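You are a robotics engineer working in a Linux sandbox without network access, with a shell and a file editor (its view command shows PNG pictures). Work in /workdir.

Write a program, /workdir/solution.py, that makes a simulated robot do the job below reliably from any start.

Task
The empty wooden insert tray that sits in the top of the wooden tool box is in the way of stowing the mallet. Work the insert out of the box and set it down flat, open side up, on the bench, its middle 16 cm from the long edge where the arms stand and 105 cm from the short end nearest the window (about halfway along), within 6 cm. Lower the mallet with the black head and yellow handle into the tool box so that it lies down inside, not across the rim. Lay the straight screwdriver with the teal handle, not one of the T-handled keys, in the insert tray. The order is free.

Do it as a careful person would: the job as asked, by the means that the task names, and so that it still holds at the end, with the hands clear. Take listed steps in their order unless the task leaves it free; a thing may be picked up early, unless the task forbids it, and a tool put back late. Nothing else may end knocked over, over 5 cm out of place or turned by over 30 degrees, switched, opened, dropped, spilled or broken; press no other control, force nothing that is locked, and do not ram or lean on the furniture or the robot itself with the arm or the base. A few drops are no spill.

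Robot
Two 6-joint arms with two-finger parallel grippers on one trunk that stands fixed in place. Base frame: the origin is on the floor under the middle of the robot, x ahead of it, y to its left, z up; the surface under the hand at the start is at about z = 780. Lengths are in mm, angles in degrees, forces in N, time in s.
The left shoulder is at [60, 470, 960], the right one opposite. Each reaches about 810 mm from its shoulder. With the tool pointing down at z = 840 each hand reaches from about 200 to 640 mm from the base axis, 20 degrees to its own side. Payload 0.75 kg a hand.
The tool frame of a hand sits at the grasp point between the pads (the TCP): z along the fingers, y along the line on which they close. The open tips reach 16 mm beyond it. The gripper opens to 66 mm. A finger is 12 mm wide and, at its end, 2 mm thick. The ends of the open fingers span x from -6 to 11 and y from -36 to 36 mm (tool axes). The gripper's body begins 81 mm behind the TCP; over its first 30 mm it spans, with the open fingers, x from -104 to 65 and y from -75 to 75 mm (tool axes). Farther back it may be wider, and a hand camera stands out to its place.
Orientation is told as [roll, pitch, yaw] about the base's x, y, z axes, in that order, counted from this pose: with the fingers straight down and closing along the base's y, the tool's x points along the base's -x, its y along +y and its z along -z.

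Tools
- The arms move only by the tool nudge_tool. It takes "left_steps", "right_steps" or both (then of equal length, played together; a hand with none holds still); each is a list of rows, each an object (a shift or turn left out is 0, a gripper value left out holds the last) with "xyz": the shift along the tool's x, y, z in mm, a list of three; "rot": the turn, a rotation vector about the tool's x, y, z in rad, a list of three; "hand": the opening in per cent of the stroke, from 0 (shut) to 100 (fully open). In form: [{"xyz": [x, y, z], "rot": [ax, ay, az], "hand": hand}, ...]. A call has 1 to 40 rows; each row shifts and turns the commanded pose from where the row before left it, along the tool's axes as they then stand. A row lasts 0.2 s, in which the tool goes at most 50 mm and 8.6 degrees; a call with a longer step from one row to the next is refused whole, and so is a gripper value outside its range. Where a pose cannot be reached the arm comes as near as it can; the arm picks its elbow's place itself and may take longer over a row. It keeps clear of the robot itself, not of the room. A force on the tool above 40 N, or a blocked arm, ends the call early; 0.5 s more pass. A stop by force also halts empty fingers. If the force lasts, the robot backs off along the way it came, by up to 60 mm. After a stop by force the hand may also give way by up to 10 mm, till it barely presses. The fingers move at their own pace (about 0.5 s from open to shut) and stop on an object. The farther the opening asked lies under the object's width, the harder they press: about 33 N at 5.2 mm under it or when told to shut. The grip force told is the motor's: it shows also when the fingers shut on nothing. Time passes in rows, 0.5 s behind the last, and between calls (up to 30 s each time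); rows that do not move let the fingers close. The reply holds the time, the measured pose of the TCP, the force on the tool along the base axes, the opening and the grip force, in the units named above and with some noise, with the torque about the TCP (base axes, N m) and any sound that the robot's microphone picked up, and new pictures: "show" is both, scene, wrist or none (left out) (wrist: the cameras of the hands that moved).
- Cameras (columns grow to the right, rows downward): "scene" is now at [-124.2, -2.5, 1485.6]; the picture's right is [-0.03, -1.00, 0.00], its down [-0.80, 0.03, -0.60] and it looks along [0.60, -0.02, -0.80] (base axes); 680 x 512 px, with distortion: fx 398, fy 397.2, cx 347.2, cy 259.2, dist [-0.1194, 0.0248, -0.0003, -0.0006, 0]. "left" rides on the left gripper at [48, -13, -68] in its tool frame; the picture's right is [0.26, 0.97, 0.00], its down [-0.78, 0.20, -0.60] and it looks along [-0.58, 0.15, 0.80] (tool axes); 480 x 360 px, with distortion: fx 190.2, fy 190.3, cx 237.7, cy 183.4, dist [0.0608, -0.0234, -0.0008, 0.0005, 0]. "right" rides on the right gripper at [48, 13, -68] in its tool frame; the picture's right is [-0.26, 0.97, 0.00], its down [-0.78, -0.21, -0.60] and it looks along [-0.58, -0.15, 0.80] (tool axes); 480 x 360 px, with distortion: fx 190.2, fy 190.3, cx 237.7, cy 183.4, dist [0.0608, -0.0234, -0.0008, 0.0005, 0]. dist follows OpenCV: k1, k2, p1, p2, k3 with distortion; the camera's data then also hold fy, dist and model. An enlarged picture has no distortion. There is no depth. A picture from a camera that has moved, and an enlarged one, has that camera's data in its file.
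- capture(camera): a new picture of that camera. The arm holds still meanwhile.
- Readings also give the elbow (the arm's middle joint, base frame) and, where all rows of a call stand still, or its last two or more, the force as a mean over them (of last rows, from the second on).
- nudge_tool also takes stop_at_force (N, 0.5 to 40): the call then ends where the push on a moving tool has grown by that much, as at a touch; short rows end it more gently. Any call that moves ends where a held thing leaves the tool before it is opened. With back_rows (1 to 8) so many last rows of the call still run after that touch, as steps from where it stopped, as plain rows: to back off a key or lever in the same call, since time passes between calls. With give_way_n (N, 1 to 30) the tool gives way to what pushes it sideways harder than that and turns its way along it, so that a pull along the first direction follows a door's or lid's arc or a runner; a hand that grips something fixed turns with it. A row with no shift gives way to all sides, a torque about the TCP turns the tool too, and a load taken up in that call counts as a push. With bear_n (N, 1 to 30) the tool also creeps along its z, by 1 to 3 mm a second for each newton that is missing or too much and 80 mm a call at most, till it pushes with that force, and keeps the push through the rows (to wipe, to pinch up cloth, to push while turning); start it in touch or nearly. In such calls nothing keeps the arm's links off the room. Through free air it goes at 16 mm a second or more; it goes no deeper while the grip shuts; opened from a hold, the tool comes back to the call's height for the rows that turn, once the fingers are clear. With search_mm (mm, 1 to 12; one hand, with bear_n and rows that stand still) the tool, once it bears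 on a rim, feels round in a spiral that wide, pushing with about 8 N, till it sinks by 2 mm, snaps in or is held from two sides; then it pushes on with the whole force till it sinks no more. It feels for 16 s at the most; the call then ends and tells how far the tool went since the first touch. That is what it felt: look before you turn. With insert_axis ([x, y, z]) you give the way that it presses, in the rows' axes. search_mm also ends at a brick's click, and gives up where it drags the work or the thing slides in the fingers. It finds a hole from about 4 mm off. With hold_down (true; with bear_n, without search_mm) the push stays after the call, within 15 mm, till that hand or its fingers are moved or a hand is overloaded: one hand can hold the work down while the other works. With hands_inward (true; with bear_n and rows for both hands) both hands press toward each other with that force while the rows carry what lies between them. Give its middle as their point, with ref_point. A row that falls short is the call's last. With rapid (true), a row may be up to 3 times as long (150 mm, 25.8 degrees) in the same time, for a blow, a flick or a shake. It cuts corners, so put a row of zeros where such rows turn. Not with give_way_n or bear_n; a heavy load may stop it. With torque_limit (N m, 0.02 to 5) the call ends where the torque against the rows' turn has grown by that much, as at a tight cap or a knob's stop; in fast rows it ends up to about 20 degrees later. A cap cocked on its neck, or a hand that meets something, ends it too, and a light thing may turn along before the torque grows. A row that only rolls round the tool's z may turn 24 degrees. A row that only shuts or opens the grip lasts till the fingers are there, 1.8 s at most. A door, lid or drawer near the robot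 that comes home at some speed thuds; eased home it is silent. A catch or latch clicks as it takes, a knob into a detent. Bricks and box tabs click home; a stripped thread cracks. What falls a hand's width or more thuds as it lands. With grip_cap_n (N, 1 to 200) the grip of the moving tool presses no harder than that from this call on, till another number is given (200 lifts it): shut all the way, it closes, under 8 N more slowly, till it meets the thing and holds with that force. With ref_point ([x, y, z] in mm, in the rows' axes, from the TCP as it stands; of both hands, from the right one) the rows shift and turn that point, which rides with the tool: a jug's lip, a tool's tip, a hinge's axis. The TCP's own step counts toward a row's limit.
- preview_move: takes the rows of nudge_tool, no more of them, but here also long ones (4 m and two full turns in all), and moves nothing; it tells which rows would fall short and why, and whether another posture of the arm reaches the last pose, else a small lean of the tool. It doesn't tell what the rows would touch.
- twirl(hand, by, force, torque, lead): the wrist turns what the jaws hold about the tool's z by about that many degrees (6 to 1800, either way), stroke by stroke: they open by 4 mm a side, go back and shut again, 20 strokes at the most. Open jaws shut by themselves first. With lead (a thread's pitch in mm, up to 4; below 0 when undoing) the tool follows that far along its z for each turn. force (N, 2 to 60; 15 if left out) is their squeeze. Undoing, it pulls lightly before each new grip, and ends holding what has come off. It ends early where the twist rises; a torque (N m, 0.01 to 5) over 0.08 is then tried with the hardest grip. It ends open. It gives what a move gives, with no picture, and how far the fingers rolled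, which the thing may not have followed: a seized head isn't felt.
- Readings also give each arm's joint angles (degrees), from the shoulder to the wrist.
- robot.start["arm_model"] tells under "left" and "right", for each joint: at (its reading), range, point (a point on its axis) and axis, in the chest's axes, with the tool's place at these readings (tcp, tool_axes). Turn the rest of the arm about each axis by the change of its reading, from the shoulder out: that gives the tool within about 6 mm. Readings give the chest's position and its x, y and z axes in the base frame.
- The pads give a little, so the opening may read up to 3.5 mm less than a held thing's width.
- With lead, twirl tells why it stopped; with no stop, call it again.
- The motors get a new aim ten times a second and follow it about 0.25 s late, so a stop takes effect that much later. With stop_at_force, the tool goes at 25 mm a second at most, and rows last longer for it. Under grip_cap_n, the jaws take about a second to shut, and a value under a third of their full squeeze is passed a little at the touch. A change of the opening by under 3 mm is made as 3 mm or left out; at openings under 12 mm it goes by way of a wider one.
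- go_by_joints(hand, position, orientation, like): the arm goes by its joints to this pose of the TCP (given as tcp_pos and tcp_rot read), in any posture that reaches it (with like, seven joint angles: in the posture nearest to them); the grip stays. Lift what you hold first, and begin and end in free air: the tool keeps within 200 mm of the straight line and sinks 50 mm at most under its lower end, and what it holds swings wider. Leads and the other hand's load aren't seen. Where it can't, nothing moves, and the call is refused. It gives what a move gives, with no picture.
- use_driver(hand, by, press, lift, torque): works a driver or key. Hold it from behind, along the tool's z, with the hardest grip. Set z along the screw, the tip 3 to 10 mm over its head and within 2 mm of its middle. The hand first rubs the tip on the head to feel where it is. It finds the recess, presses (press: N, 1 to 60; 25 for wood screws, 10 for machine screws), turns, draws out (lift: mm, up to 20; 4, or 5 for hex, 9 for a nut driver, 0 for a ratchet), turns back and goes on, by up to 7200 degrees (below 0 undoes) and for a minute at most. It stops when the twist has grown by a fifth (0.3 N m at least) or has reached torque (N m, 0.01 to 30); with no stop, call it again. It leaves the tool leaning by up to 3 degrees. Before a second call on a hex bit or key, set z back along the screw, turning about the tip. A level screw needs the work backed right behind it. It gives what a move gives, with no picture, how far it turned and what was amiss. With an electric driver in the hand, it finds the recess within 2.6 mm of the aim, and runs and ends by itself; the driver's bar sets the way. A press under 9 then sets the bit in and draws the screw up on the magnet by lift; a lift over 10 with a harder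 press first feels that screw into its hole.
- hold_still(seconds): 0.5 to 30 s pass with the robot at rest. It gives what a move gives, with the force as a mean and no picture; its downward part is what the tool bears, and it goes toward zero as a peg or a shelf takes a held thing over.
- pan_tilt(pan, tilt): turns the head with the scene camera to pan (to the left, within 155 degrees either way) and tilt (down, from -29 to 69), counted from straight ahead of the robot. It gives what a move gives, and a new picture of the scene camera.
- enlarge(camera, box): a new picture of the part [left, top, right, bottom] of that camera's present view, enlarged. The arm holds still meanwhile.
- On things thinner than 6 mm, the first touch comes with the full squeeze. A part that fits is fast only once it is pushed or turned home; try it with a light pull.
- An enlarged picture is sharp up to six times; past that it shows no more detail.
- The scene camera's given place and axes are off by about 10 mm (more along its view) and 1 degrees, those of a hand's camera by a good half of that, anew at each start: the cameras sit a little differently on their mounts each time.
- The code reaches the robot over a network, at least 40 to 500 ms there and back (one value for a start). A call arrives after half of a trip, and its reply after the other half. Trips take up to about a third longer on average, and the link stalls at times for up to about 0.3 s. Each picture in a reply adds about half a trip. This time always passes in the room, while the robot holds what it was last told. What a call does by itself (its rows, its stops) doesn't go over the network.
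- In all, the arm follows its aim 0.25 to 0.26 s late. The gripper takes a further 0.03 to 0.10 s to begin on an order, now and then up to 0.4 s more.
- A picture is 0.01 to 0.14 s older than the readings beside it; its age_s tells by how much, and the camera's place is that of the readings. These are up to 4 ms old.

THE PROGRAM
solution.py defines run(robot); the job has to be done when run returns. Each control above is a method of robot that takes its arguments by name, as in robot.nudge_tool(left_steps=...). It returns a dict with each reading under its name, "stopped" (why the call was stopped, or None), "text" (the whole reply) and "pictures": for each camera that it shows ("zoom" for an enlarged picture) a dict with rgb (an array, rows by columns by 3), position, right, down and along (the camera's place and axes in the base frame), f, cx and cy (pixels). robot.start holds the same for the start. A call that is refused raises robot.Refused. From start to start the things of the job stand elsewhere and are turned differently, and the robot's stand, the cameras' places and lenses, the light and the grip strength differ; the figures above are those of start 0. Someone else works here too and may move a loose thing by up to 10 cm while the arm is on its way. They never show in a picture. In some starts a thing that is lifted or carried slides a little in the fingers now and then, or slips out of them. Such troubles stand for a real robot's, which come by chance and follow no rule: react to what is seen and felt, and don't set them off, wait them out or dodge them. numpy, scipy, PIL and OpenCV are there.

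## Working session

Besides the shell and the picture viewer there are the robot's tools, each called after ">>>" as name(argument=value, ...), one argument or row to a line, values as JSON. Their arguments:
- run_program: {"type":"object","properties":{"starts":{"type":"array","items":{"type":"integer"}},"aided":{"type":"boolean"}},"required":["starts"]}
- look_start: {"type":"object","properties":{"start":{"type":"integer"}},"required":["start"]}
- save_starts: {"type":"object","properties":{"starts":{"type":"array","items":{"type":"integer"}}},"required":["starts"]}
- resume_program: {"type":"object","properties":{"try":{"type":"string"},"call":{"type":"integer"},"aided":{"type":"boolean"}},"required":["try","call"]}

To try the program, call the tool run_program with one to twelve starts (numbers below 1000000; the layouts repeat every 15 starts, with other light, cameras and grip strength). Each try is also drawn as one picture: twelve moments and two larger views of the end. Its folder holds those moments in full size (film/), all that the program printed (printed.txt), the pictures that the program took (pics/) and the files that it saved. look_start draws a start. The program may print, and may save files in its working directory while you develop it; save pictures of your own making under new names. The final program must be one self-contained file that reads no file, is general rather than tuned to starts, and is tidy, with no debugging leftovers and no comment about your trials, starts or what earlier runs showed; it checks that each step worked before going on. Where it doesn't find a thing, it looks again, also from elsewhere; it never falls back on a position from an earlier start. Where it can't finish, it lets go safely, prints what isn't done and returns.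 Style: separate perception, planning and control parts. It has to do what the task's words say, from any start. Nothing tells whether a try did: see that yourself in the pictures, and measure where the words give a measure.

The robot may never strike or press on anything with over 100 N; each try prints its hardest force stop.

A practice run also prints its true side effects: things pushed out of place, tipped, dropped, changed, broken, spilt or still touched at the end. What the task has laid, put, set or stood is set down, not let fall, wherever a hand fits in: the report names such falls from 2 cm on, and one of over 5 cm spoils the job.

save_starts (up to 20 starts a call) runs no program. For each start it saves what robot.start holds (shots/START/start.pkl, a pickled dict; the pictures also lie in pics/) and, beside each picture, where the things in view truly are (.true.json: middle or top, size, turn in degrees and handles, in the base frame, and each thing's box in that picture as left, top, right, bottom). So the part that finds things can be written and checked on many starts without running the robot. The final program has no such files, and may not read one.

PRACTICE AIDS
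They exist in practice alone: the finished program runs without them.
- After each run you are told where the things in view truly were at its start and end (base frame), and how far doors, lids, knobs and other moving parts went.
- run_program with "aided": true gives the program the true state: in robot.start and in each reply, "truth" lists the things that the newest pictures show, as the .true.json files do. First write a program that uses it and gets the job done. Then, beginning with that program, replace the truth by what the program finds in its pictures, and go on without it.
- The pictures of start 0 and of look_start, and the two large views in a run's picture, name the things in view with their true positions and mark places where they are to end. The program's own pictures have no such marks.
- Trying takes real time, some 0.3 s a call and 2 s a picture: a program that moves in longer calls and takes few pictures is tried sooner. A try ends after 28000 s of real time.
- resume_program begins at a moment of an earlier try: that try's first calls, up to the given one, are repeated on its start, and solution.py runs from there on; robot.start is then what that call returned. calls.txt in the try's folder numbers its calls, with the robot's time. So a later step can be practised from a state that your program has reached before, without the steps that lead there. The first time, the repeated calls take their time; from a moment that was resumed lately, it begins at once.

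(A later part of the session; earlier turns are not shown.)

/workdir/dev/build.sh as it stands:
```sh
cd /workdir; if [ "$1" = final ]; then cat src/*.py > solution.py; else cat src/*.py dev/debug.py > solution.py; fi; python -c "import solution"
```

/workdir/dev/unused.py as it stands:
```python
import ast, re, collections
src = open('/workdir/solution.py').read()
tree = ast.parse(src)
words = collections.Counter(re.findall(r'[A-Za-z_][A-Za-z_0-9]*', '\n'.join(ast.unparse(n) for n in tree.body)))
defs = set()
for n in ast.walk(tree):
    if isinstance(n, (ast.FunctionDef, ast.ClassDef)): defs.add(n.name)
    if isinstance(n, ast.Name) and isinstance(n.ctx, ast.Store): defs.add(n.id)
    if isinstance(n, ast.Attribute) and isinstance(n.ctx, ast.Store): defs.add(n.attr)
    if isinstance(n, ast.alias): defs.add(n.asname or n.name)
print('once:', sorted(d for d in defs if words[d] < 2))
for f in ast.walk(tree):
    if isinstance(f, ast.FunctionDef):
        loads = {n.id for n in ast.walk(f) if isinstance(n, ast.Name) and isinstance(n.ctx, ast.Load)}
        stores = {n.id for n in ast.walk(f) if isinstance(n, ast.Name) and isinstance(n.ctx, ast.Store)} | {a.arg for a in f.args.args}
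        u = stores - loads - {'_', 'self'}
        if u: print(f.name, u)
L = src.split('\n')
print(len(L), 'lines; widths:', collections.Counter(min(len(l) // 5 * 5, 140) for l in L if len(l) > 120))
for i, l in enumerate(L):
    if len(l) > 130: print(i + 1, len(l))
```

View /workdir/runs/040_start2006/film.png

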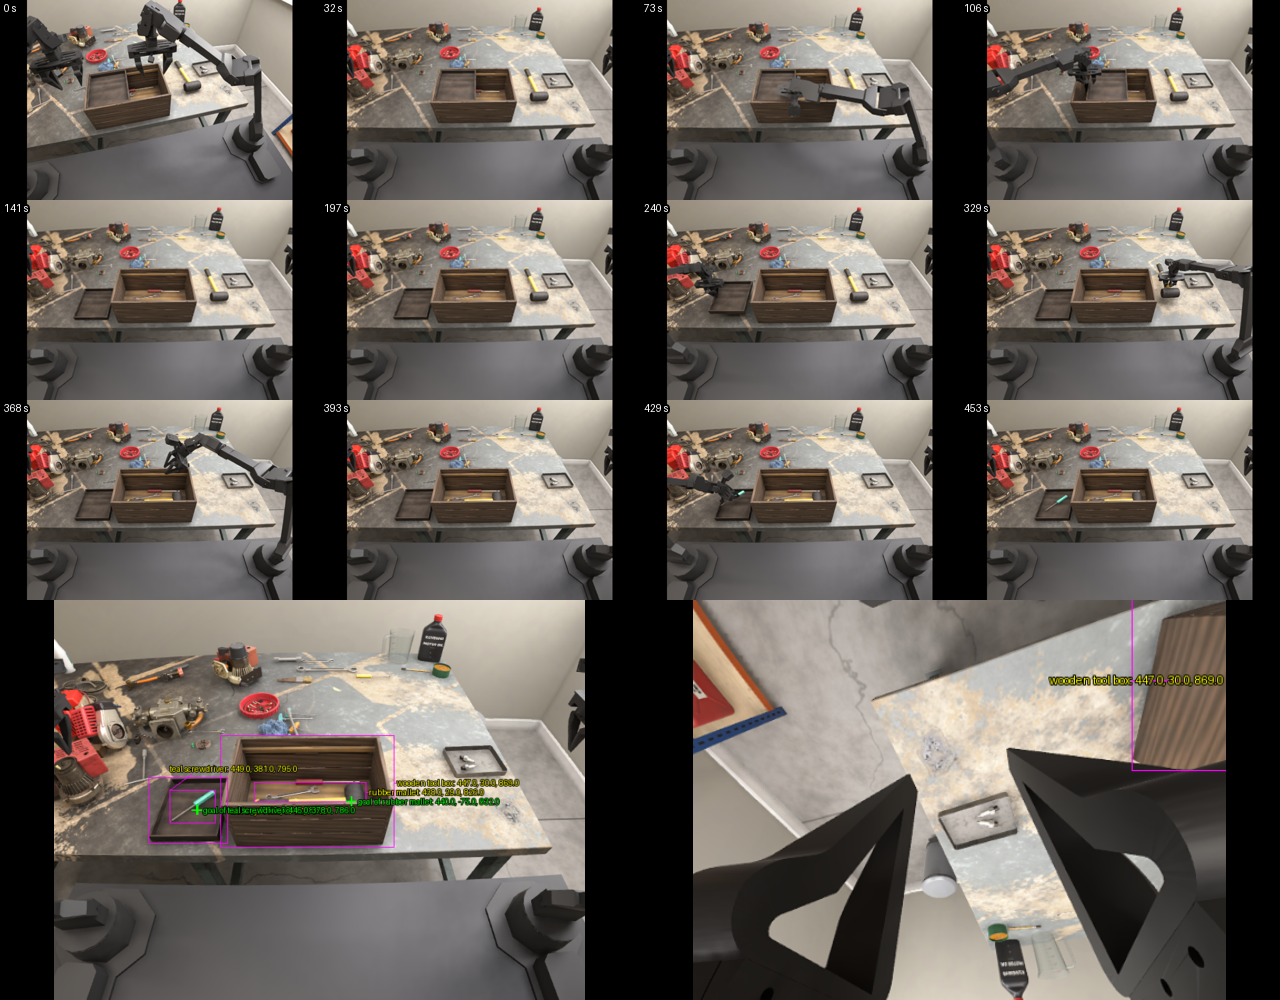

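```bash
cd /workdir && grep -n "trial" src/*.py && sed -n 834,844p solution.py && sed -n 1196,1210p solution.py
```

```text
src/32_cases.py:132:        trial = leans + np.outer(rng.normal(0, step, count), np.eye(3)[index % 2])
src/32_cases.py:133:        heights = let_down(trial)[0]
src/32_cases.py:134:        leans, lowest = np.where((heights < lowest)[:, None], trial, leans), np.minimum(heights, lowest)
src/36_observer.py:79:        trials = []
src/36_observer.py:82:            trials.append((self.calibrate_head(reply, (15, 15, 2)), self.head_error, self.scene.poses))
src/36_observer.py:83:        score, self.head_error, self.scene.poses = max(trials, key=lambda trial: trial[0])
        points = hull @ turns.transpose(0, 2, 1) + positions[:, None]
        x, y = np.clip((points - grid[0, 0])[..., :2] / 2 + 0.5, 0, len(ticks) - 1).astype(int).transpose(2, 0, 1)
        return (tops[x, y] - points[..., 2]).max(axis=1) + TRAY_HEIGHT / 3 * turns[:, 2, 2], turns

    lowest = let_down(leans)[0]
    for index, step in enumerate(np.geomspace(0.1, 0.01, 50)):
        trial = leans + np.outer(rng.normal(0, step, count), np.eye(3)[index % 2])
        heights = let_down(trial)[0]
        leans, lowest = np.where((heights < lowest)[:, None], trial, leans), np.minimum(heights, lowest)
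    turns = let_down(leans)[1]
    return positions + np.outer(lowest - TRAY_HEIGHT / 3 * turns[:, 2, 2], UP), turns
                                (*HEAD_ERROR, *box_sigma), 400)
        self.head_error = self.head_error @ Pose.small(x)
        self.scene.move("box", moved(x))
        return score

    def calibrate(self, reply, start):
        """Finds the box in a reply's head picture, and by it the errors of that camera and of the hands."""
        trials = []
        for guess in box_guesses([self.view(reply, "scene")]):
            self.head_error, self.scene.poses = Pose(), {"box": guess}
            trials.append((self.calibrate_head(reply, (15, 15, 2)), self.head_error, self.scene.poses))
        score, self.head_error, self.scene.poses = max(trials, key=lambda trial: trial[0])
        if score < 0.45:
            self.head_error, self.scene.poses = Pose(), {}
            return False
```

```bash
cd /workdir && sed -i 's/\btrial = leans/rocked = leans/; s/let_down(trial)/let_down(rocked)/; s/\[:, None\], trial, leans)/[:, None], rocked, leans)/' src/32_cases.py && sed -i 's/trials = \[\]/fits = []/; s/trials.append/fits.append/; s/max(trials, key=lambda trial: trial\[0\])/max(fits, key=lambda found: found[0])/' src/36_observer.py && grep -n "trial" src/*.py; grep -n "\bfits\b\|rocked" src/32_cases.py src/36_observer.py; sh dev/build.sh final && python dev/unused.py && md5sum solution.py && cp solution.py backup/solution_final_a.py
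```

```text
src/32_cases.py:60:    fits = []
src/32_cases.py:66:            fits.append((pose, np.sqrt(sides * ends)))
src/32_cases.py:67:    return best_fit(fits, 0.4)
src/32_cases.py:132:        rocked = leans + np.outer(rng.normal(0, step, count), np.eye(3)[index % 2])
src/32_cases.py:133:        heights = let_down(rocked)[0]
src/32_cases.py:134:        leans, lowest = np.where((heights < lowest)[:, None], rocked, leans), np.minimum(heights, lowest)
src/36_observer.py:79:        fits = []
src/36_observer.py:82:            fits.append((self.calibrate_head(reply, (15, 15, 2)), self.head_error, self.scene.poses))
src/36_observer.py:83:        score, self.head_error, self.scene.poses = max(fits, key=lambda found: found[0])
src/36_observer.py:147:        fits = [finder.refit(sights, pose, self.scene.floor_under((pose @ finder.middle).p), 4.0) for pose in rough]
src/36_observer.py:148:        for pose, score in sorted(fits, key=lambda fit: -fit[1]):
src/36_observer.py:232:        fits = [fit_shape(views[1:], finder.shape, others, before, (2, 1, 2, 2, 1.5, 1.5), pinch)]
src/36_observer.py:235:            fits.append(fit_shape(views[1:], finder.shape, others, guess, (5, 0.7, 3, 2, 3, 1), pinch, 100))
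src/36_observer.py:236:        fits = [(pose, score - surprise(before, pose)) for pose, score in fits if score] + [(before, 0.45)]
src/36_observer.py:238:        for pose, score in fits[:1] + sorted(fits, key=lambda fit: -fit[1]):
once: ['__matmul__']
2484 lines; widths: Counter({125: 31, 120: 19})
350ff484893c5d28e1cb429a15d96965  solution.py
```

>>> run_program(
  starts=[3000,3001,3002,3003,3004,3005,3006,3007],
)

```text
start 3000: the program ran to its end; ended at 262 s after 118 calls; force stops 0; side effects: none; picture: runs/041_start3000/film.png
truly, at the start (base frame, mm): tool tray middle [340.0, 69.0, 942.0], turned -90.0 degrees; stone workbench top [800.0, 340.0, 780.0], turned -90.0 degrees; rubber mallet middle [480.0, -365.0, 809.0], turned 20.0 degrees; wooden tool box middle [347.0, -20.0, 869.0], turned -90.0 degrees; teal screwdriver middle [492.0, 334.0, 789.0], turned 89.0 degrees; tool tray top [340.0, 69.0, 934.0], turned -90.0 degrees; adjustable spanner middle [259.0, -85.0, 798.0], turned -89.0 degrees; long T-handle hex key middle [324.0, 50.0, 795.0], turned -96.0 degrees; 13 mm spanner middle [394.0, 34.0, 794.0], turned -78.0 degrees; long red screwdriver middle [435.0, -78.0, 800.0], turned -91.0 degrees
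truly, at the end (base frame, mm): tool tray middle [334.0, 328.0, 794.0], turned -89.0 degrees; stone workbench top [800.0, 340.0, 780.0], turned -90.0 degrees; rubber mallet middle [348.0, -17.0, 826.0], turned -94.0 degrees; wooden tool box middle [347.0, -20.0, 869.0], turned -90.0 degrees; teal screwdriver middle [330.0, 328.0, 795.0], turned 137.0 degrees; tool tray top [334.0, 328.0, 786.0], turned -89.0 degrees; clutch rotor middle [425.0, 725.0, 840.0], turned to -0.0 degrees (shut 0.0, open 360.0); primer bulb middle [395.0, 788.0, 873.0], slid to -0.0 (shut 0.0, open 6.0); spark plug middle [508.0, -558.0, 791.0], turned -78.0 degrees; stripped engine middle [451.0, 747.0, 844.0], turned -90.0 degrees; choke lever middle [437.0, 821.0, 893.0], turned to 0.0 degrees (shut 0.0, open 60.0); spark plug middle [547.0, -568.0, 790.0], turned -107.0 degrees; steel parts tray middle [540.0, -590.0, 791.0], turned -86.0 degrees; short T-spanner middle [544.0, 560.0, 786.0], turned 18.0 degrees
truly, parts that move: clutch rotor turns from 0 (shut) to 360 (open) degrees: -0 at the start, -0 to -0 on the way, -0 at the end; primer bulb slides from 0 (shut) to 6 (open) mm: -0 at the start, -0 to -0 on the way, -0 at the end; choke lever turns from 0 (shut) to 60 (open) degrees: 0 at the start, 0 to 0 on the way, 0 at the end; clutch drum turns from 0 (shut) to 360 (open) degrees: 0 at the start, 0 to 0 on the way, 0 at the end
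Done.

start 3001: the program ran to its end; ended at 289 s after 146 calls; force stops 0; side effects: none; picture: runs/041_start3001/film.png
truly, at the start (base frame, mm): tool tray middle [390.0, 69.0, 942.0], turned -90.0 degrees; stone workbench top [850.0, 340.0, 780.0], turned -90.0 degrees; rubber mallet middle [711.0, -275.0, 809.0], turned -140.0 degrees; wooden tool box middle [397.0, -20.0, 869.0], turned -90.0 degrees; teal screwdriver middle [588.0, 289.0, 789.0], turned 91.0 degrees; tool tray top [390.0, 69.0, 934.0], turned -90.0 degrees; adjustable spanner middle [309.0, -85.0, 798.0], turned -89.0 degrees; 13 mm spanner middle [444.0, 34.0, 794.0], turned -78.0 degrees; long red screwdriver middle [485.0, -78.0, 800.0], turned -91.0 degrees
truly, at the end (base frame, mm): tool tray middle [392.0, 326.0, 794.0], turned -91.0 degrees; stone workbench top [850.0, 340.0, 780.0], turned -90.0 degrees; rubber mallet middle [387.0, -18.0, 826.0], turned -89.0 degrees; wooden tool box middle [397.0, -20.0, 869.0], turned -90.0 degrees; teal screwdriver middle [390.0, 327.0, 795.0], turned 44.0 degrees; tool tray top [392.0, 326.0, 786.0], turned -91.0 degrees; clutch rotor middle [475.0, 725.0, 840.0], turned to -0.0 degrees (shut 0.0, open 360.0); primer bulb middle [445.0, 788.0, 873.0], slid to -0.0 (shut 0.0, open 6.0); stripped engine middle [501.0, 747.0, 844.0], turned -90.0 degrees; choke lever middle [487.0, 821.0, 893.0], turned to 0.0 degrees (shut 0.0, open 60.0); spark plug middle [558.0, -558.0, 791.0], turned -78.0 degrees
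truly, parts that move: clutch rotor turns from 0 (shut) to 360 (open) degrees: -0 at the start, -0 to -0 on the way, -0 at the end; primer bulb slides from 0 (shut) to 6 (open) mm: -0 at the start, -0 to -0 on the way, -0 at the end; choke lever turns from 0 (shut) to 60 (open) degrees: 0 at the start, 0 to 0 on the way, 0 at the end; clutch drum turns from 0 (shut) to 360 (open) degrees: 0 at the start, 0 to 0 on the way, 0 at the end
Done.

start 3002: the program ran to its end; ended at 284 s after 142 calls; force stops 0; side effects: none; picture: runs/041_start3002/film.png
truly, at the start (base frame, mm): tool tray middle [390.0, 119.0, 942.0], turned -90.0 degrees; stone workbench top [850.0, 390.0, 780.0], turned -90.0 degrees; rubber mallet middle [598.0, -301.0, 809.0], turned -2.0 degrees; wooden tool box middle [397.0, 30.0, 869.0], turned -90.0 degrees; teal screwdriver middle [646.0, 316.0, 789.0], turned 168.0 degrees; tool tray top [390.0, 119.0, 934.0], turned -90.0 degrees; adjustable spanner middle [309.0, -35.0, 798.0], turned -89.0 degrees; 13 mm spanner middle [444.0, 84.0, 794.0], turned -78.0 degrees; long red screwdriver middle [485.0, -28.0, 800.0], turned -91.0 degrees; spark plug middle [558.0, -508.0, 791.0], turned -78.0 degrees
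truly, at the end (base frame, mm): tool tray middle [399.0, 381.0, 794.0], turned -90.0 degrees; stone workbench top [850.0, 390.0, 780.0], turned -90.0 degrees; rubber mallet middle [402.0, 30.0, 826.0], turned -90.0 degrees; wooden tool box middle [397.0, 30.0, 869.0], turned -90.0 degrees; teal screwdriver middle [402.0, 380.0, 795.0], turned -148.0 degrees; tool tray top [399.0, 381.0, 786.0], turned -90.0 degrees; spark plug middle [558.0, -508.0, 791.0], turned -78.0 degrees; clutch rotor middle [475.0, 775.0, 840.0], turned to -0.0 degrees (shut 0.0, open 360.0); primer bulb middle [445.0, 838.0, 873.0], slid to -0.0 (shut 0.0, open 6.0)
truly, parts that move: clutch rotor turns from 0 (shut) to 360 (open) degrees: -0 at the start, -0 to -0 on the way, -0 at the end; primer bulb slides from 0 (shut) to 6 (open) mm: -0 at the start, -0 to -0 on the way, -0 at the end; clutch drum turns from 0 (shut) to 360 (open) degrees: 0 at the start, 0 to 0 on the way, 0 at the end; clutch rotor turns from 0 (shut) to 360 (open) degrees: -0 at the start, -0 to -0 on the way, -0 at the end; clutch rotor turns from 0 (shut) to 360 (open) degrees: 0 at the start, 0 to 0 on the way, 0 at the end
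Done.

start 3003: the program ran to its end; ended at 329 s after 156 calls; force stops 0; side effects: none; picture: runs/041_start3003/film.png
truly, at the start (base frame, mm): tool tray middle [340.0, 69.0, 942.0], turned -90.0 degrees; stone workbench top [800.0, 340.0, 780.0], turned -90.0 degrees; rubber mallet middle [561.0, -301.0, 809.0], turned -177.0 degrees; wooden tool box middle [347.0, -20.0, 869.0], turned -90.0 degrees; teal screwdriver middle [621.0, 245.0, 789.0], turned -6.0 degrees; tool tray top [340.0, 69.0, 934.0], turned -90.0 degrees; adjustable spanner middle [259.0, -85.0, 798.0], turned -89.0 degrees; 13 mm spanner middle [394.0, 34.0, 794.0], turned -78.0 degrees; long red screwdriver middle [435.0, -78.0, 800.0], turned -91.0 degrees
truly, at the end (base frame, mm): tool tray middle [349.0, 328.0, 794.0], turned -90.0 degrees; stone workbench top [800.0, 340.0, 780.0], turned -90.0 degrees; rubber mallet middle [349.0, -25.0, 826.0], turned -92.0 degrees; wooden tool box middle [347.0, -20.0, 869.0], turned -90.0 degrees; teal screwdriver middle [351.0, 324.0, 795.0], turned -16.0 degrees; tool tray top [349.0, 328.0, 786.0], turned -90.0 degrees; clutch rotor middle [425.0, 725.0, 840.0], turned to -0.0 degrees (shut 0.0, open 360.0); primer bulb middle [395.0, 788.0, 873.0], slid to -0.0 (shut 0.0, open 6.0); stripped engine middle [451.0, 747.0, 844.0], turned -90.0 degrees; spark plug middle [508.0, -558.0, 791.0], turned -78.0 degrees; choke lever middle [437.0, 821.0, 893.0], turned to 0.0 degrees (shut 0.0, open 60.0); spark plug middle [547.0, -568.0, 790.0], turned -107.0 degrees; short T-spanner middle [544.0, 560.0, 786.0], turned 18.0 degrees; steel parts tray middle [540.0, -590.0, 791.0], turned -86.0 degrees
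truly, parts that move: clutch rotor turns from 0 (shut) to 360 (open) degrees: -0 at the start, -0 to -0 on the way, -0 at the end; primer bulb slides from 0 (shut) to 6 (open) mm: -0 at the start, -0 to -0 on the way, -0 at the end; choke lever turns from 0 (shut) to 60 (open) degrees: 0 at the start, 0 to 0 on the way, 0 at the end; clutch drum turns from 0 (shut) to 360 (open) degrees: 0 at the start, 0 to 0 on the way, 0 at the end; clutch rotor turns from 0 (shut) to 360 (open) degrees: -0 at the start, -0 to -0 on the way, -0 at the end; clutch rotor turns from 0 (shut) to 360 (open) degrees: 0 at the start, 0 to 0 on the way, 0 at the end
Trying again: the mallet could not be carried to its place in this grip.
Done.

start 3004: the program ran to its end; ended at 288 s after 145 calls; force stops 0; side effects: none; picture: runs/041_start3004/film.png
truly, at the start (base frame, mm): tool tray middle [440.0, 119.0, 942.0], turned -90.0 degrees; stone workbench top [900.0, 390.0, 780.0], turned -90.0 degrees; rubber mallet middle [675.0, -311.0, 809.0], turned 168.0 degrees; wooden tool box middle [447.0, 30.0, 869.0], turned -90.0 degrees; teal screwdriver middle [652.0, 361.0, 789.0], turned 90.0 degrees; tool tray top [440.0, 119.0, 934.0], turned -90.0 degrees; 13 mm spanner middle [494.0, 84.0, 794.0], turned -78.0 degrees; adjustable spanner middle [359.0, -35.0, 798.0], turned -89.0 degrees; long red screwdriver middle [535.0, -28.0, 800.0], turned -91.0 degrees
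truly, at the end (base frame, mm): tool tray middle [444.0, 378.0, 794.0], turned -90.0 degrees; stone workbench top [900.0, 390.0, 780.0], turned -90.0 degrees; rubber mallet middle [444.0, 32.0, 826.0], turned -88.0 degrees; wooden tool box middle [447.0, 31.0, 869.0], turned -90.0 degrees; teal screwdriver middle [446.0, 376.0, 795.0], turned 45.0 degrees; tool tray top [444.0, 378.0, 786.0], turned -90.0 degrees
truly, parts that move: clutch drum turns from 0 (shut) to 360 (open) degrees: 0 at the start, 0 to 0 on the way, 0 at the end; clutch rotor turns from 0 (shut) to 360 (open) degrees: 0 at the start, 0 to 0 on the way, -0 at the end; clutch rotor turns from 0 (shut) to 360 (open) degrees: -0 at the start, -0 to -0 on the way, -0 at the end; primer bulb slides from 0 (shut) to 6 (open) mm: -0 at the start, -0 to -0 on the way, -0 at the end; choke lever turns from 0 (shut) to 60 (open) degrees: 0 at the start, 0 to 0 on the way, 0 at the end; clutch rotor turns from 0 (shut) to 360 (open) degrees: 0 at the start, 0 to 0 on the way, 0 at the end
Done.

start 3005: the program ran to its end; ended at 261 s after 131 calls; force stops 0; side effects: none; picture: runs/041_start3005/film.png
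truly, at the start (base frame, mm): tool tray middle [333.0, 65.0, 942.0], turned -90.0 degrees; stone workbench top [800.0, 340.0, 780.0], turned -90.0 degrees; rubber mallet middle [575.0, -387.0, 809.0], turned -12.0 degrees; wooden tool box middle [340.0, -24.0, 869.0], turned -90.0 degrees; teal screwdriver middle [529.0, 300.0, 789.0], turned -115.0 degrees; tool tray top [333.0, 65.0, 934.0], turned -90.0 degrees; adjustable spanner middle [252.0, -89.0, 798.0], turned -89.0 degrees; long T-handle hex key middle [317.0, 46.0, 795.0], turned -96.0 degrees; long red screwdriver middle [428.0, -82.0, 800.0], turned -91.0 degrees; 13 mm spanner middle [387.0, 30.0, 794.0], turned -78.0 degrees
truly, at the end (base frame, mm): tool tray middle [335.0, 325.0, 794.0], turned -90.0 degrees; stone workbench top [800.0, 340.0, 780.0], turned -90.0 degrees; rubber mallet middle [337.0, -23.0, 826.0], turned -89.0 degrees; wooden tool box middle [340.0, -24.0, 869.0], turned -90.0 degrees; teal screwdriver middle [328.0, 324.0, 795.0], turned -136.0 degrees; tool tray top [335.0, 325.0, 786.0], turned -90.0 degrees; clutch rotor middle [425.0, 725.0, 840.0], turned to -0.0 degrees (shut 0.0, open 360.0); primer bulb middle [395.0, 788.0, 873.0], slid to -0.0 (shut 0.0, open 6.0); stripped engine middle [451.0, 747.0, 844.0], turned -90.0 degrees; choke lever middle [437.0, 821.0, 893.0], turned to 0.0 degrees (shut 0.0, open 60.0); spark plug middle [508.0, -558.0, 791.0], turned -78.0 degrees; short T-spanner middle [544.0, 560.0, 786.0], turned 18.0 degrees; spark plug middle [547.0, -568.0, 790.0], turned -107.0 degrees; steel parts tray middle [540.0, -590.0, 791.0], turned -86.0 degrees
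truly, parts that move: clutch rotor turns from 0 (shut) to 360 (open) degrees: -0 at the start, -0 to -0 on the way, -0 at the end; primer bulb slides from 0 (shut) to 6 (open) mm: -0 at the start, -0 to -0 on the way, -0 at the end; choke lever turns from 0 (shut) to 60 (open) degrees: 0 at the start, 0 to 0 on the way, 0 at the end; clutch drum turns from 0 (shut) to 360 (open) degrees: 0 at the start, 0 to 0 on the way, 0 at the end
Trying again: the screwdriver is not where it was.
Done.

start 3006: the program ran to its end; ended at 242 s after 122 calls; force stops 0; side effects: none; picture: runs/041_start3006/film.png
truly, at the start (base frame, mm): tool tray middle [390.0, 69.0, 942.0], turned -90.0 degrees; stone workbench top [850.0, 340.0, 780.0], turned -90.0 degrees; rubber mallet middle [516.0, -342.0, 809.0], turned 15.0 degrees; wooden tool box middle [397.0, -20.0, 869.0], turned -90.0 degrees; teal screwdriver middle [618.0, 233.0, 789.0], turned -147.0 degrees; tool tray top [390.0, 69.0, 934.0], turned -90.0 degrees; adjustable spanner middle [309.0, -85.0, 798.0], turned -89.0 degrees; long T-handle hex key middle [374.0, 50.0, 795.0], turned -96.0 degrees; 13 mm spanner middle [444.0, 34.0, 794.0], turned -78.0 degrees; long red screwdriver middle [485.0, -78.0, 800.0], turned -91.0 degrees
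truly, at the end (base frame, mm): tool tray middle [394.0, 329.0, 794.0], turned -90.0 degrees; stone workbench top [850.0, 340.0, 780.0], turned -90.0 degrees; rubber mallet middle [392.0, -20.0, 826.0], turned -89.0 degrees; wooden tool box middle [397.0, -20.0, 869.0], turned -90.0 degrees; teal screwdriver middle [396.0, 328.0, 795.0], turned 134.0 degrees; tool tray top [394.0, 329.0, 786.0], turned -90.0 degrees; primer bulb middle [445.0, 787.0, 873.0], slid to -0.0 (shut 0.0, open 6.0); clutch rotor middle [475.0, 725.0, 840.0], turned to -0.0 degrees (shut 0.0, open 360.0); stripped engine middle [501.0, 747.0, 844.0], turned -90.0 degrees; choke lever middle [487.0, 821.0, 893.0], turned to 0.0 degrees (shut 0.0, open 60.0); spark plug middle [558.0, -559.0, 791.0], turned -78.0 degrees
truly, parts that move: clutch rotor turns from 0 (shut) to 360 (open) degrees: -0 at the start, -0 to -0 on the way, -0 at the end; primer bulb slides from 0 (shut) to 6 (open) mm: -0 at the start, -0 to -0 on the way, -0 at the end; choke lever turns from 0 (shut) to 60 (open) degrees: 0 at the start, 0 to 0 on the way, 0 at the end; clutch drum turns from 0 (shut) to 360 (open) degrees: 0 at the start, 0 to 0 on the way, 0 at the end; clutch rotor turns from 0 (shut) to 360 (open) degrees: -0 at the start, -0 to -0 on the way, -0 at the end; clutch rotor turns from 0 (shut) to 360 (open) degrees: 0 at the start, 0 to 0 on the way, 0 at the end
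Done.

start 3007: the program ran to its end; ended at 396 s after 174 calls; force stops 0; side effects: none; picture: runs/041_start3007/film.png
truly, at the start (base frame, mm): tool tray middle [440.0, 69.0, 942.0], turned -90.0 degrees; stone workbench top [900.0, 340.0, 780.0], turned -90.0 degrees; rubber mallet middle [570.0, -310.0, 809.0], turned -177.0 degrees; wooden tool box middle [447.0, -20.0, 869.0], turned -90.0 degrees; teal screwdriver middle [636.0, 349.0, 789.0], turned 68.0 degrees; tool tray top [440.0, 69.0, 934.0], turned -90.0 degrees; 13 mm spanner middle [494.0, 34.0, 794.0], turned -78.0 degrees; long red screwdriver middle [535.0, -78.0, 800.0], turned -91.0 degrees
truly, at the end (base frame, mm): tool tray middle [442.0, 337.0, 794.0], turned -1.0 degrees; stone workbench top [900.0, 340.0, 780.0], turned -90.0 degrees; rubber mallet middle [443.0, -19.0, 826.0], turned -88.0 degrees; wooden tool box middle [447.0, -19.0, 869.0], turned -90.0 degrees; teal screwdriver middle [446.0, 335.0, 795.0], turned 44.0 degrees; tool tray top [442.0, 337.0, 786.0], turned -1.0 degrees; primer bulb middle [495.0, 788.0, 873.0], slid to -0.0 (shut 0.0, open 6.0); clutch rotor middle [525.0, 725.0, 840.0], turned to -0.0 degrees (shut 0.0, open 360.0)
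truly, parts that move: primer bulb slides from 0 (shut) to 6 (open) mm: -0 at the start, -0 to -0 on the way, -0 at the end; clutch rotor turns from 0 (shut) to 360 (open) degrees: -0 at the start, -0 to -0 on the way, -0 at the end; clutch drum turns from 0 (shut) to 360 (open) degrees: 0 at the start, 0 to 0 on the way, 0 at the end
Trying again: the mallet could not be carried to its place in this grip.
Done.
```

>>> run_program(
  starts=[3008,3009,3010,3011,3012,3013,3014],
)

```text
start 3008: the program ran to its end; ended at 469 s after 238 calls; force stops 1, the hardest at 40 N; side effects: none; picture: runs/042_start3008/film.png
truly, at the start (base frame, mm): tool tray middle [390.0, 119.0, 942.0], turned -90.0 degrees; stone workbench top [850.0, 390.0, 780.0], turned -90.0 degrees; rubber mallet middle [706.0, -123.0, 809.0], turned -173.0 degrees; wooden tool box middle [397.0, 30.0, 869.0], turned -90.0 degrees; teal screwdriver middle [575.0, 345.0, 789.0], turned -95.0 degrees; tool tray top [390.0, 119.0, 934.0], turned -90.0 degrees; 13 mm spanner middle [444.0, 84.0, 794.0], turned -78.0 degrees; adjustable spanner middle [309.0, -35.0, 798.0], turned -89.0 degrees; long red screwdriver middle [485.0, -28.0, 800.0], turned -91.0 degrees
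truly, at the end (base frame, mm): tool tray middle [394.0, 384.0, 794.0], turned -90.0 degrees; stone workbench top [850.0, 390.0, 780.0], turned -90.0 degrees; rubber mallet middle [380.0, 27.0, 826.0], turned -84.0 degrees; wooden tool box middle [397.0, 30.0, 869.0], turned -90.0 degrees; teal screwdriver middle [394.0, 385.0, 795.0], turned -136.0 degrees; tool tray top [394.0, 384.0, 786.0], turned -90.0 degrees; clutch rotor middle [475.0, 775.0, 840.0], turned to -0.0 degrees (shut 0.0, open 360.0); primer bulb middle [445.0, 838.0, 873.0], slid to -0.0 (shut 0.0, open 6.0); spark plug middle [558.0, -508.0, 791.0], turned -78.0 degrees
truly, parts that move: clutch rotor turns from 0 (shut) to 360 (open) degrees: -0 at the start, -0 to -0 on the way, -0 at the end; primer bulb slides from 0 (shut) to 6 (open) mm: -0 at the start, -0 to -0 on the way, -0 at the end; clutch drum turns from 0 (shut) to 360 (open) degrees: 0 at the start, 0 to 0 on the way, 0 at the end; clutch rotor turns from 0 (shut) to 360 (open) degrees: -0 at the start, -0 to -0 on the way, -0 at the end; clutch rotor turns from 0 (shut) to 360 (open) degrees: 0 at the start, 0 to 0 on the way, 0 at the end; choke lever turns from 0 (shut) to 60 (open) degrees: 0 at the start, 0 to 0 on the way, 0 at the end
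Trying again: the screwdriver is not where it was.
Trying again: the screwdriver is not where it was.
Trying again: the screwdriver is not where it was.
Trying again: the screwdriver is not where it was.
Done.

start 3009: the program ran to its end; ended at 240 s after 123 calls; force stops 0; side effects: none; picture: runs/042_start3009/film.png
truly, at the start (base frame, mm): tool tray middle [390.0, 69.0, 942.0], turned -90.0 degrees; stone workbench top [850.0, 340.0, 780.0], turned -90.0 degrees; rubber mallet middle [618.0, -320.0, 809.0], turned -170.0 degrees; wooden tool box middle [397.0, -20.0, 869.0], turned -90.0 degrees; teal screwdriver middle [681.0, 241.0, 789.0], turned -148.0 degrees; tool tray top [390.0, 69.0, 934.0], turned -90.0 degrees; adjustable spanner middle [309.0, -85.0, 798.0], turned -89.0 degrees; long T-handle hex key middle [374.0, 50.0, 795.0], turned -96.0 degrees; 13 mm spanner middle [444.0, 34.0, 794.0], turned -78.0 degrees; long red screwdriver middle [485.0, -78.0, 800.0], turned -91.0 degrees
truly, at the end (base frame, mm): tool tray middle [395.0, 334.0, 794.0], turned -89.0 degrees; stone workbench top [850.0, 340.0, 780.0], turned -90.0 degrees; rubber mallet middle [392.0, -18.0, 826.0], turned -89.0 degrees; wooden tool box middle [397.0, -20.0, 869.0], turned -90.0 degrees; teal screwdriver middle [400.0, 339.0, 795.0], turned -135.0 degrees; tool tray top [395.0, 334.0, 786.0], turned -89.0 degrees; clutch rotor middle [475.0, 725.0, 840.0], turned to -0.0 degrees (shut 0.0, open 360.0); primer bulb middle [445.0, 788.0, 873.0], slid to -0.0 (shut 0.0, open 6.0); stripped engine middle [501.0, 747.0, 844.0], turned -90.0 degrees; choke lever middle [487.0, 821.0, 893.0], turned to 0.0 degrees (shut 0.0, open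 60.0); spark plug middle [558.0, -558.0, 791.0], turned -78.0 degrees
truly, parts that move: clutch rotor turns from 0 (shut) to 360 (open) degrees: -0 at the start, -0 to -0 on the way, -0 at the end; primer bulb slides from 0 (shut) to 6 (open) mm: -0 at the start, -0 to -0 on the way, -0 at the end; choke lever turns from 0 (shut) to 60 (open) degrees: 0 at the start, 0 to 0 on the way, 0 at the end; clutch drum turns from 0 (shut) to 360 (open) degrees: 0 at the start, 0 to 0 on the way, 0 at the end; clutch rotor turns from 0 (shut) to 360 (open) degrees: -0 at the start, -0 to -0 on the way, -0 at the end; clutch rotor turns from 0 (shut) to 360 (open) degrees: 0 at the start, 0 to 0 on the way, 0 at the end
Done.

start 3010: the program ran to its end; ended at 407 s after 196 calls; force stops 0; side effects: none; picture: runs/042_start3010/film.png
truly, at the start (base frame, mm): tool tray middle [390.0, 69.0, 942.0], turned -90.0 degrees; stone workbench top [850.0, 340.0, 780.0], turned -90.0 degrees; rubber mallet middle [582.0, -331.0, 809.0], turned 162.0 degrees; wooden tool box middle [397.0, -20.0, 869.0], turned -90.0 degrees; teal screwdriver middle [680.0, 226.0, 789.0], turned -175.0 degrees; tool tray top [390.0, 69.0, 934.0], turned -90.0 degrees; adjustable spanner middle [309.0, -85.0, 798.0], turned -89.0 degrees; long T-handle hex key middle [374.0, 50.0, 795.0], turned -96.0 degrees; 13 mm spanner middle [444.0, 34.0, 794.0], turned -78.0 degrees; long red screwdriver middle [485.0, -78.0, 800.0], turned -91.0 degrees
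truly, at the end (base frame, mm): tool tray middle [414.0, 334.0, 794.0], turned -93.0 degrees; stone workbench top [850.0, 340.0, 780.0], turned -90.0 degrees; rubber mallet middle [390.0, -20.0, 826.0], turned -88.0 degrees; wooden tool box middle [397.0, -20.0, 869.0], turned -90.0 degrees; teal screwdriver middle [415.0, 326.0, 795.0], turned 132.0 degrees; tool tray top [414.0, 334.0, 786.0], turned -93.0 degrees; primer bulb middle [445.0, 787.0, 873.0], slid to -0.0 (shut 0.0, open 6.0); clutch rotor middle [475.0, 725.0, 840.0], turned to -0.0 degrees (shut 0.0, open 360.0); stripped engine middle [501.0, 747.0, 844.0], turned -90.0 degrees; choke lever middle [487.0, 821.0, 893.0], turned to 0.0 degrees (shut 0.0, open 60.0); spark plug middle [558.0, -559.0, 791.0], turned -78.0 degrees
truly, parts that move: clutch rotor turns from 0 (shut) to 360 (open) degrees: -0 at the start, -0 to -0 on the way, -0 at the end; primer bulb slides from 0 (shut) to 6 (open) mm: -0 at the start, -0 to -0 on the way, -0 at the end; choke lever turns from 0 (shut) to 60 (open) degrees: 0 at the start, 0 to 0 on the way, 0 at the end; clutch drum turns from 0 (shut) to 360 (open) degrees: 0 at the start, 0 to 0 on the way, 0 at the end; clutch rotor turns from 0 (shut) to 360 (open) degrees: -0 at the start, -0 to -0 on the way, -0 at the end; clutch rotor turns from 0 (shut) to 360 (open) degrees: 0 at the start, 0 to 0 on the way, 0 at the end
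Trying again: the screwdriver has slipped out.
Trying again: the screwdriver has slipped out.
Done.

start 3011: the program ran to its end; ended at 475 s after 198 calls; force stops 1, the hardest at 40 N; side effects: none; picture: runs/042_start3011/film.png
truly, at the start (base frame, mm): tool tray middle [440.0, 119.0, 942.0], turned -90.0 degrees; stone workbench top [900.0, 390.0, 780.0], turned -90.0 degrees; rubber mallet middle [607.0, -351.0, 809.0], turned -176.0 degrees; wooden tool box middle [447.0, 30.0, 869.0], turned -90.0 degrees; teal screwdriver middle [657.0, 307.0, 789.0], turned 106.0 degrees; tool tray top [440.0, 119.0, 934.0], turned -90.0 degrees; long T-handle hex key middle [424.0, 100.0, 795.0], turned -96.0 degrees; 13 mm spanner middle [494.0, 84.0, 794.0], turned -78.0 degrees
truly, at the end (base frame, mm): tool tray middle [445.0, 381.0, 794.0], turned -90.0 degrees; stone workbench top [900.0, 390.0, 780.0], turned -90.0 degrees; rubber mallet middle [443.0, 31.0, 826.0], turned -88.0 degrees; wooden tool box middle [447.0, 30.0, 869.0], turned -90.0 degrees; teal screwdriver middle [449.0, 382.0, 794.0], turned 46.0 degrees; tool tray top [445.0, 381.0, 786.0], turned -90.0 degrees
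truly, parts that move: clutch drum turns from 0 (shut) to 360 (open) degrees: 0 at the start, 0 to 0 on the way, 0 at the end; clutch rotor turns from 0 (shut) to 360 (open) degrees: -0 at the start, -0 to -0 on the way, -0 at the end; primer bulb slides from 0 (shut) to 6 (open) mm: -0 at the start, -0 to -0 on the way, -0 at the end; choke lever turns from 0 (shut) to 60 (open) degrees: 0 at the start, 0 to 0 on the way, 0 at the end; clutch rotor turns from 0 (shut) to 360 (open) degrees: 0 at the start, 0 to 0 on the way, 0 at the end; clutch rotor turns from 0 (shut) to 360 (open) degrees: -0 at the start, -0 to -0 on the way, -0 at the end
Trying again: the tray has slipped out.
Going on with the mallet: the right arm stopped: stopped in row 4 (right hand): the force on the tool passed its limit at 40 N (the readings are from after the stop); the commanded pose is now the measured one.
Trying again: the screwdriver has slipped out.
Done.

start 3012: the program ran to its end; ended at 301 s after 139 calls; force stops 0; side effects: none; picture: runs/042_start3012/film.png
truly, at the start (base frame, mm): tool tray middle [328.0, 42.0, 942.0], turned -92.0 degrees; stone workbench top [800.0, 290.0, 780.0], turned -90.0 degrees; rubber mallet middle [680.0, -351.0, 809.0], turned 178.0 degrees; wooden tool box middle [332.0, -47.0, 869.0], turned -92.0 degrees; teal screwdriver middle [586.0, 202.0, 789.0], turned -127.0 degrees; tool tray top [328.0, 42.0, 934.0], turned -92.0 degrees; adjustable spanner middle [242.0, -109.0, 798.0], turned -91.0 degrees; long T-handle hex key middle [311.0, 24.0, 795.0], turned -98.0 degrees; long red screwdriver middle [417.0, -108.0, 800.0], turned -93.0 degrees; 13 mm spanner middle [381.0, 5.0, 794.0], turned -80.0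 degrees
truly, at the end (base frame, mm): tool tray middle [345.0, 287.0, 794.0], turned -90.0 degrees; stone workbench top [800.0, 290.0, 780.0], turned -90.0 degrees; rubber mallet middle [327.0, -39.0, 826.0], turned -92.0 degrees; wooden tool box middle [332.0, -47.0, 869.0], turned -92.0 degrees; teal screwdriver middle [338.0, 280.0, 795.0], turned -135.0 degrees; tool tray top [345.0, 287.0, 786.0], turned -90.0 degrees; primer bulb middle [395.0, 737.0, 873.0], slid to -0.0 (shut 0.0, open 6.0); clutch rotor middle [425.0, 675.0, 840.0], turned to -0.0 degrees (shut 0.0, open 360.0); stripped engine middle [451.0, 697.0, 844.0], turned -90.0 degrees; choke lever middle [437.0, 771.0, 893.0], turned to 0.0 degrees (shut 0.0, open 60.0); spark plug middle [508.0, -609.0, 791.0], turned -78.0 degrees; short T-spanner middle [544.0, 510.0, 786.0], turned 18.0 degrees; spark plug middle [547.0, -618.0, 790.0], turned -107.0 degrees
truly, parts that move: primer bulb slides from 0 (shut) to 6 (open) mm: -0 at the start, -0 to -0 on the way, -0 at the end; clutch rotor turns from 0 (shut) to 360 (open) degrees: -0 at the start, -0 to -0 on the way, -0 at the end; choke lever turns from 0 (shut) to 60 (open) degrees: 0 at the start, 0 to 0 on the way, 0 at the end; clutch rotor turns from 0 (shut) to 360 (open) degrees: -0 at the start, -0 to -0 on the way, -0 at the end; clutch rotor turns from 0 (shut) to 360 (open) degrees: 0 at the start, 0 to 0 on the way, 0 at the end; clutch drum turns from 0 (shut) to 360 (open) degrees: 0 at the start, 0 to 0 on the way, 0 at the end
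Done.

start 3013: the program ran to its end; ended at 723 s after 185 calls; force stops 0; side effects: tool tray tipped; tool tray was dropped, not set down; picture: runs/042_start3013/film.png
truly, at the start (base frame, mm): tool tray middle [340.0, 69.0, 942.0], turned -90.0 degrees; stone workbench top [800.0, 340.0, 780.0], turned -90.0 degrees; rubber mallet middle [594.0, -360.0, 809.0], turned -14.0 degrees; wooden tool box middle [347.0, -20.0, 869.0], turned -90.0 degrees; teal screwdriver middle [535.0, 345.0, 789.0], turned -128.0 degrees; tool tray top [340.0, 69.0, 934.0], turned -90.0 degrees; adjustable spanner middle [259.0, -85.0, 798.0], turned -89.0 degrees; long T-handle hex key middle [324.0, 50.0, 795.0], turned -96.0 degrees; 13 mm spanner middle [394.0, 34.0, 794.0], turned -78.0 degrees; long red screwdriver middle [435.0, -78.0, 800.0], turned -91.0 degrees
truly, at the end (base frame, mm): tool tray middle [339.0, 330.0, 794.0], turned 91.0 degrees; stone workbench top [800.0, 340.0, 780.0], turned -90.0 degrees; rubber mallet middle [594.0, -360.0, 809.0], turned -14.0 degrees; wooden tool box middle [347.0, -20.0, 869.0], turned -90.0 degrees; teal screwdriver middle [535.0, 345.0, 789.0], turned -128.0 degrees; tool tray top [339.0, 330.0, 802.0], turned 91.0 degrees; clutch rotor middle [425.0, 725.0, 840.0], turned to -0.0 degrees (shut 0.0, open 360.0); primer bulb middle [395.0, 788.0, 873.0], slid to -0.0 (shut 0.0, open 6.0); stripped engine middle [451.0, 747.0, 844.0], turned -90.0 degrees; spark plug middle [508.0, -558.0, 791.0], turned -78.0 degrees; choke lever middle [437.0, 821.0, 893.0], turned to 0.0 degrees (shut 0.0, open 60.0); short T-spanner middle [544.0, 560.0, 786.0], turned 18.0 degrees; spark plug middle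 [547.0, -568.0, 790.0], turned -107.0 degrees; steel parts tray middle [540.0, -590.0, 791.0], turned -86.0 degrees
truly, parts that move: clutch rotor turns from 0 (shut) to 360 (open) degrees: -0 at the start, -0 to -0 on the way, -0 at the end; primer bulb slides from 0 (shut) to 6 (open) mm: -0 at the start, -0 to -0 on the way, -0 at the end; choke lever turns from 0 (shut) to 60 (open) degrees: 0 at the start, 0 to 0 on the way, 0 at the end; clutch drum turns from 0 (shut) to 360 (open) degrees: 0 at the start, 0 to 0 on the way, 0 at the end
Trying again: the tray has slipped out.
Trying again: the tray is not where it was.
Trying again: the tray is not where it was.
Not done: the insert tray is not in its place on the bench; the mallet does not lie in the tool box; the screwdriver does not lie in the tray.

start 3014: the program ran to its end; ended at 220 s after 120 calls; force stops 0; side effects: none; picture: runs/042_start3014/film.png
truly, at the start (base frame, mm): tool tray middle [340.0, 69.0, 942.0], turned -90.0 degrees; stone workbench top [800.0, 340.0, 780.0], turned -90.0 degrees; rubber mallet middle [552.0, -317.0, 809.0], turned -3.0 degrees; wooden tool box middle [347.0, -20.0, 869.0], turned -90.0 degrees; teal screwdriver middle [557.0, 267.0, 789.0], turned -156.0 degrees; tool tray top [340.0, 69.0, 934.0], turned -90.0 degrees; adjustable spanner middle [259.0, -85.0, 798.0], turned -89.0 degrees; long red screwdriver middle [435.0, -78.0, 800.0], turned -91.0 degrees; 13 mm spanner middle [394.0, 34.0, 794.0], turned -78.0 degrees
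truly, at the end (base frame, mm): tool tray middle [334.0, 328.0, 794.0], turned -89.0 degrees; stone workbench top [800.0, 340.0, 780.0], turned -90.0 degrees; rubber mallet middle [345.0, -22.0, 826.0], turned -91.0 degrees; wooden tool box middle [347.0, -20.0, 869.0], turned -90.0 degrees; teal screwdriver middle [333.0, 329.0, 795.0], turned -149.0 degrees; tool tray top [334.0, 328.0, 786.0], turned -89.0 degrees; clutch rotor middle [425.0, 725.0, 840.0], turned to -0.0 degrees (shut 0.0, open 360.0); primer bulb middle [395.0, 787.0, 873.0], slid to -0.0 (shut 0.0, open 6.0); stripped engine middle [451.0, 747.0, 844.0], turned -90.0 degrees; choke lever middle [437.0, 821.0, 893.0], turned to 0.0 degrees (shut 0.0, open 60.0); spark plug middle [508.0, -559.0, 791.0], turned -78.0 degrees; short T-spanner middle [544.0, 560.0, 786.0], turned 18.0 degrees; spark plug middle [547.0, -568.0, 790.0], turned -107.0 degrees; steel parts tray middle [540.0, -590.0, 791.0], turned -86.0 degrees
truly, parts that move: clutch rotor turns from 0 (shut) to 360 (open) degrees: -0 at the start, -0 to -0 on the way, -0 at the end; primer bulb slides from 0 (shut) to 6 (open) mm: -0 at the start, -0 to -0 on the way, -0 at the end; choke lever turns from 0 (shut) to 60 (open) degrees: 0 at the start, 0 to 0 on the way, 0 at the end; clutch drum turns from 0 (shut) to 360 (open) degrees: 0 at the start, 0 to 0 on the way, 0 at the end
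Done.
```

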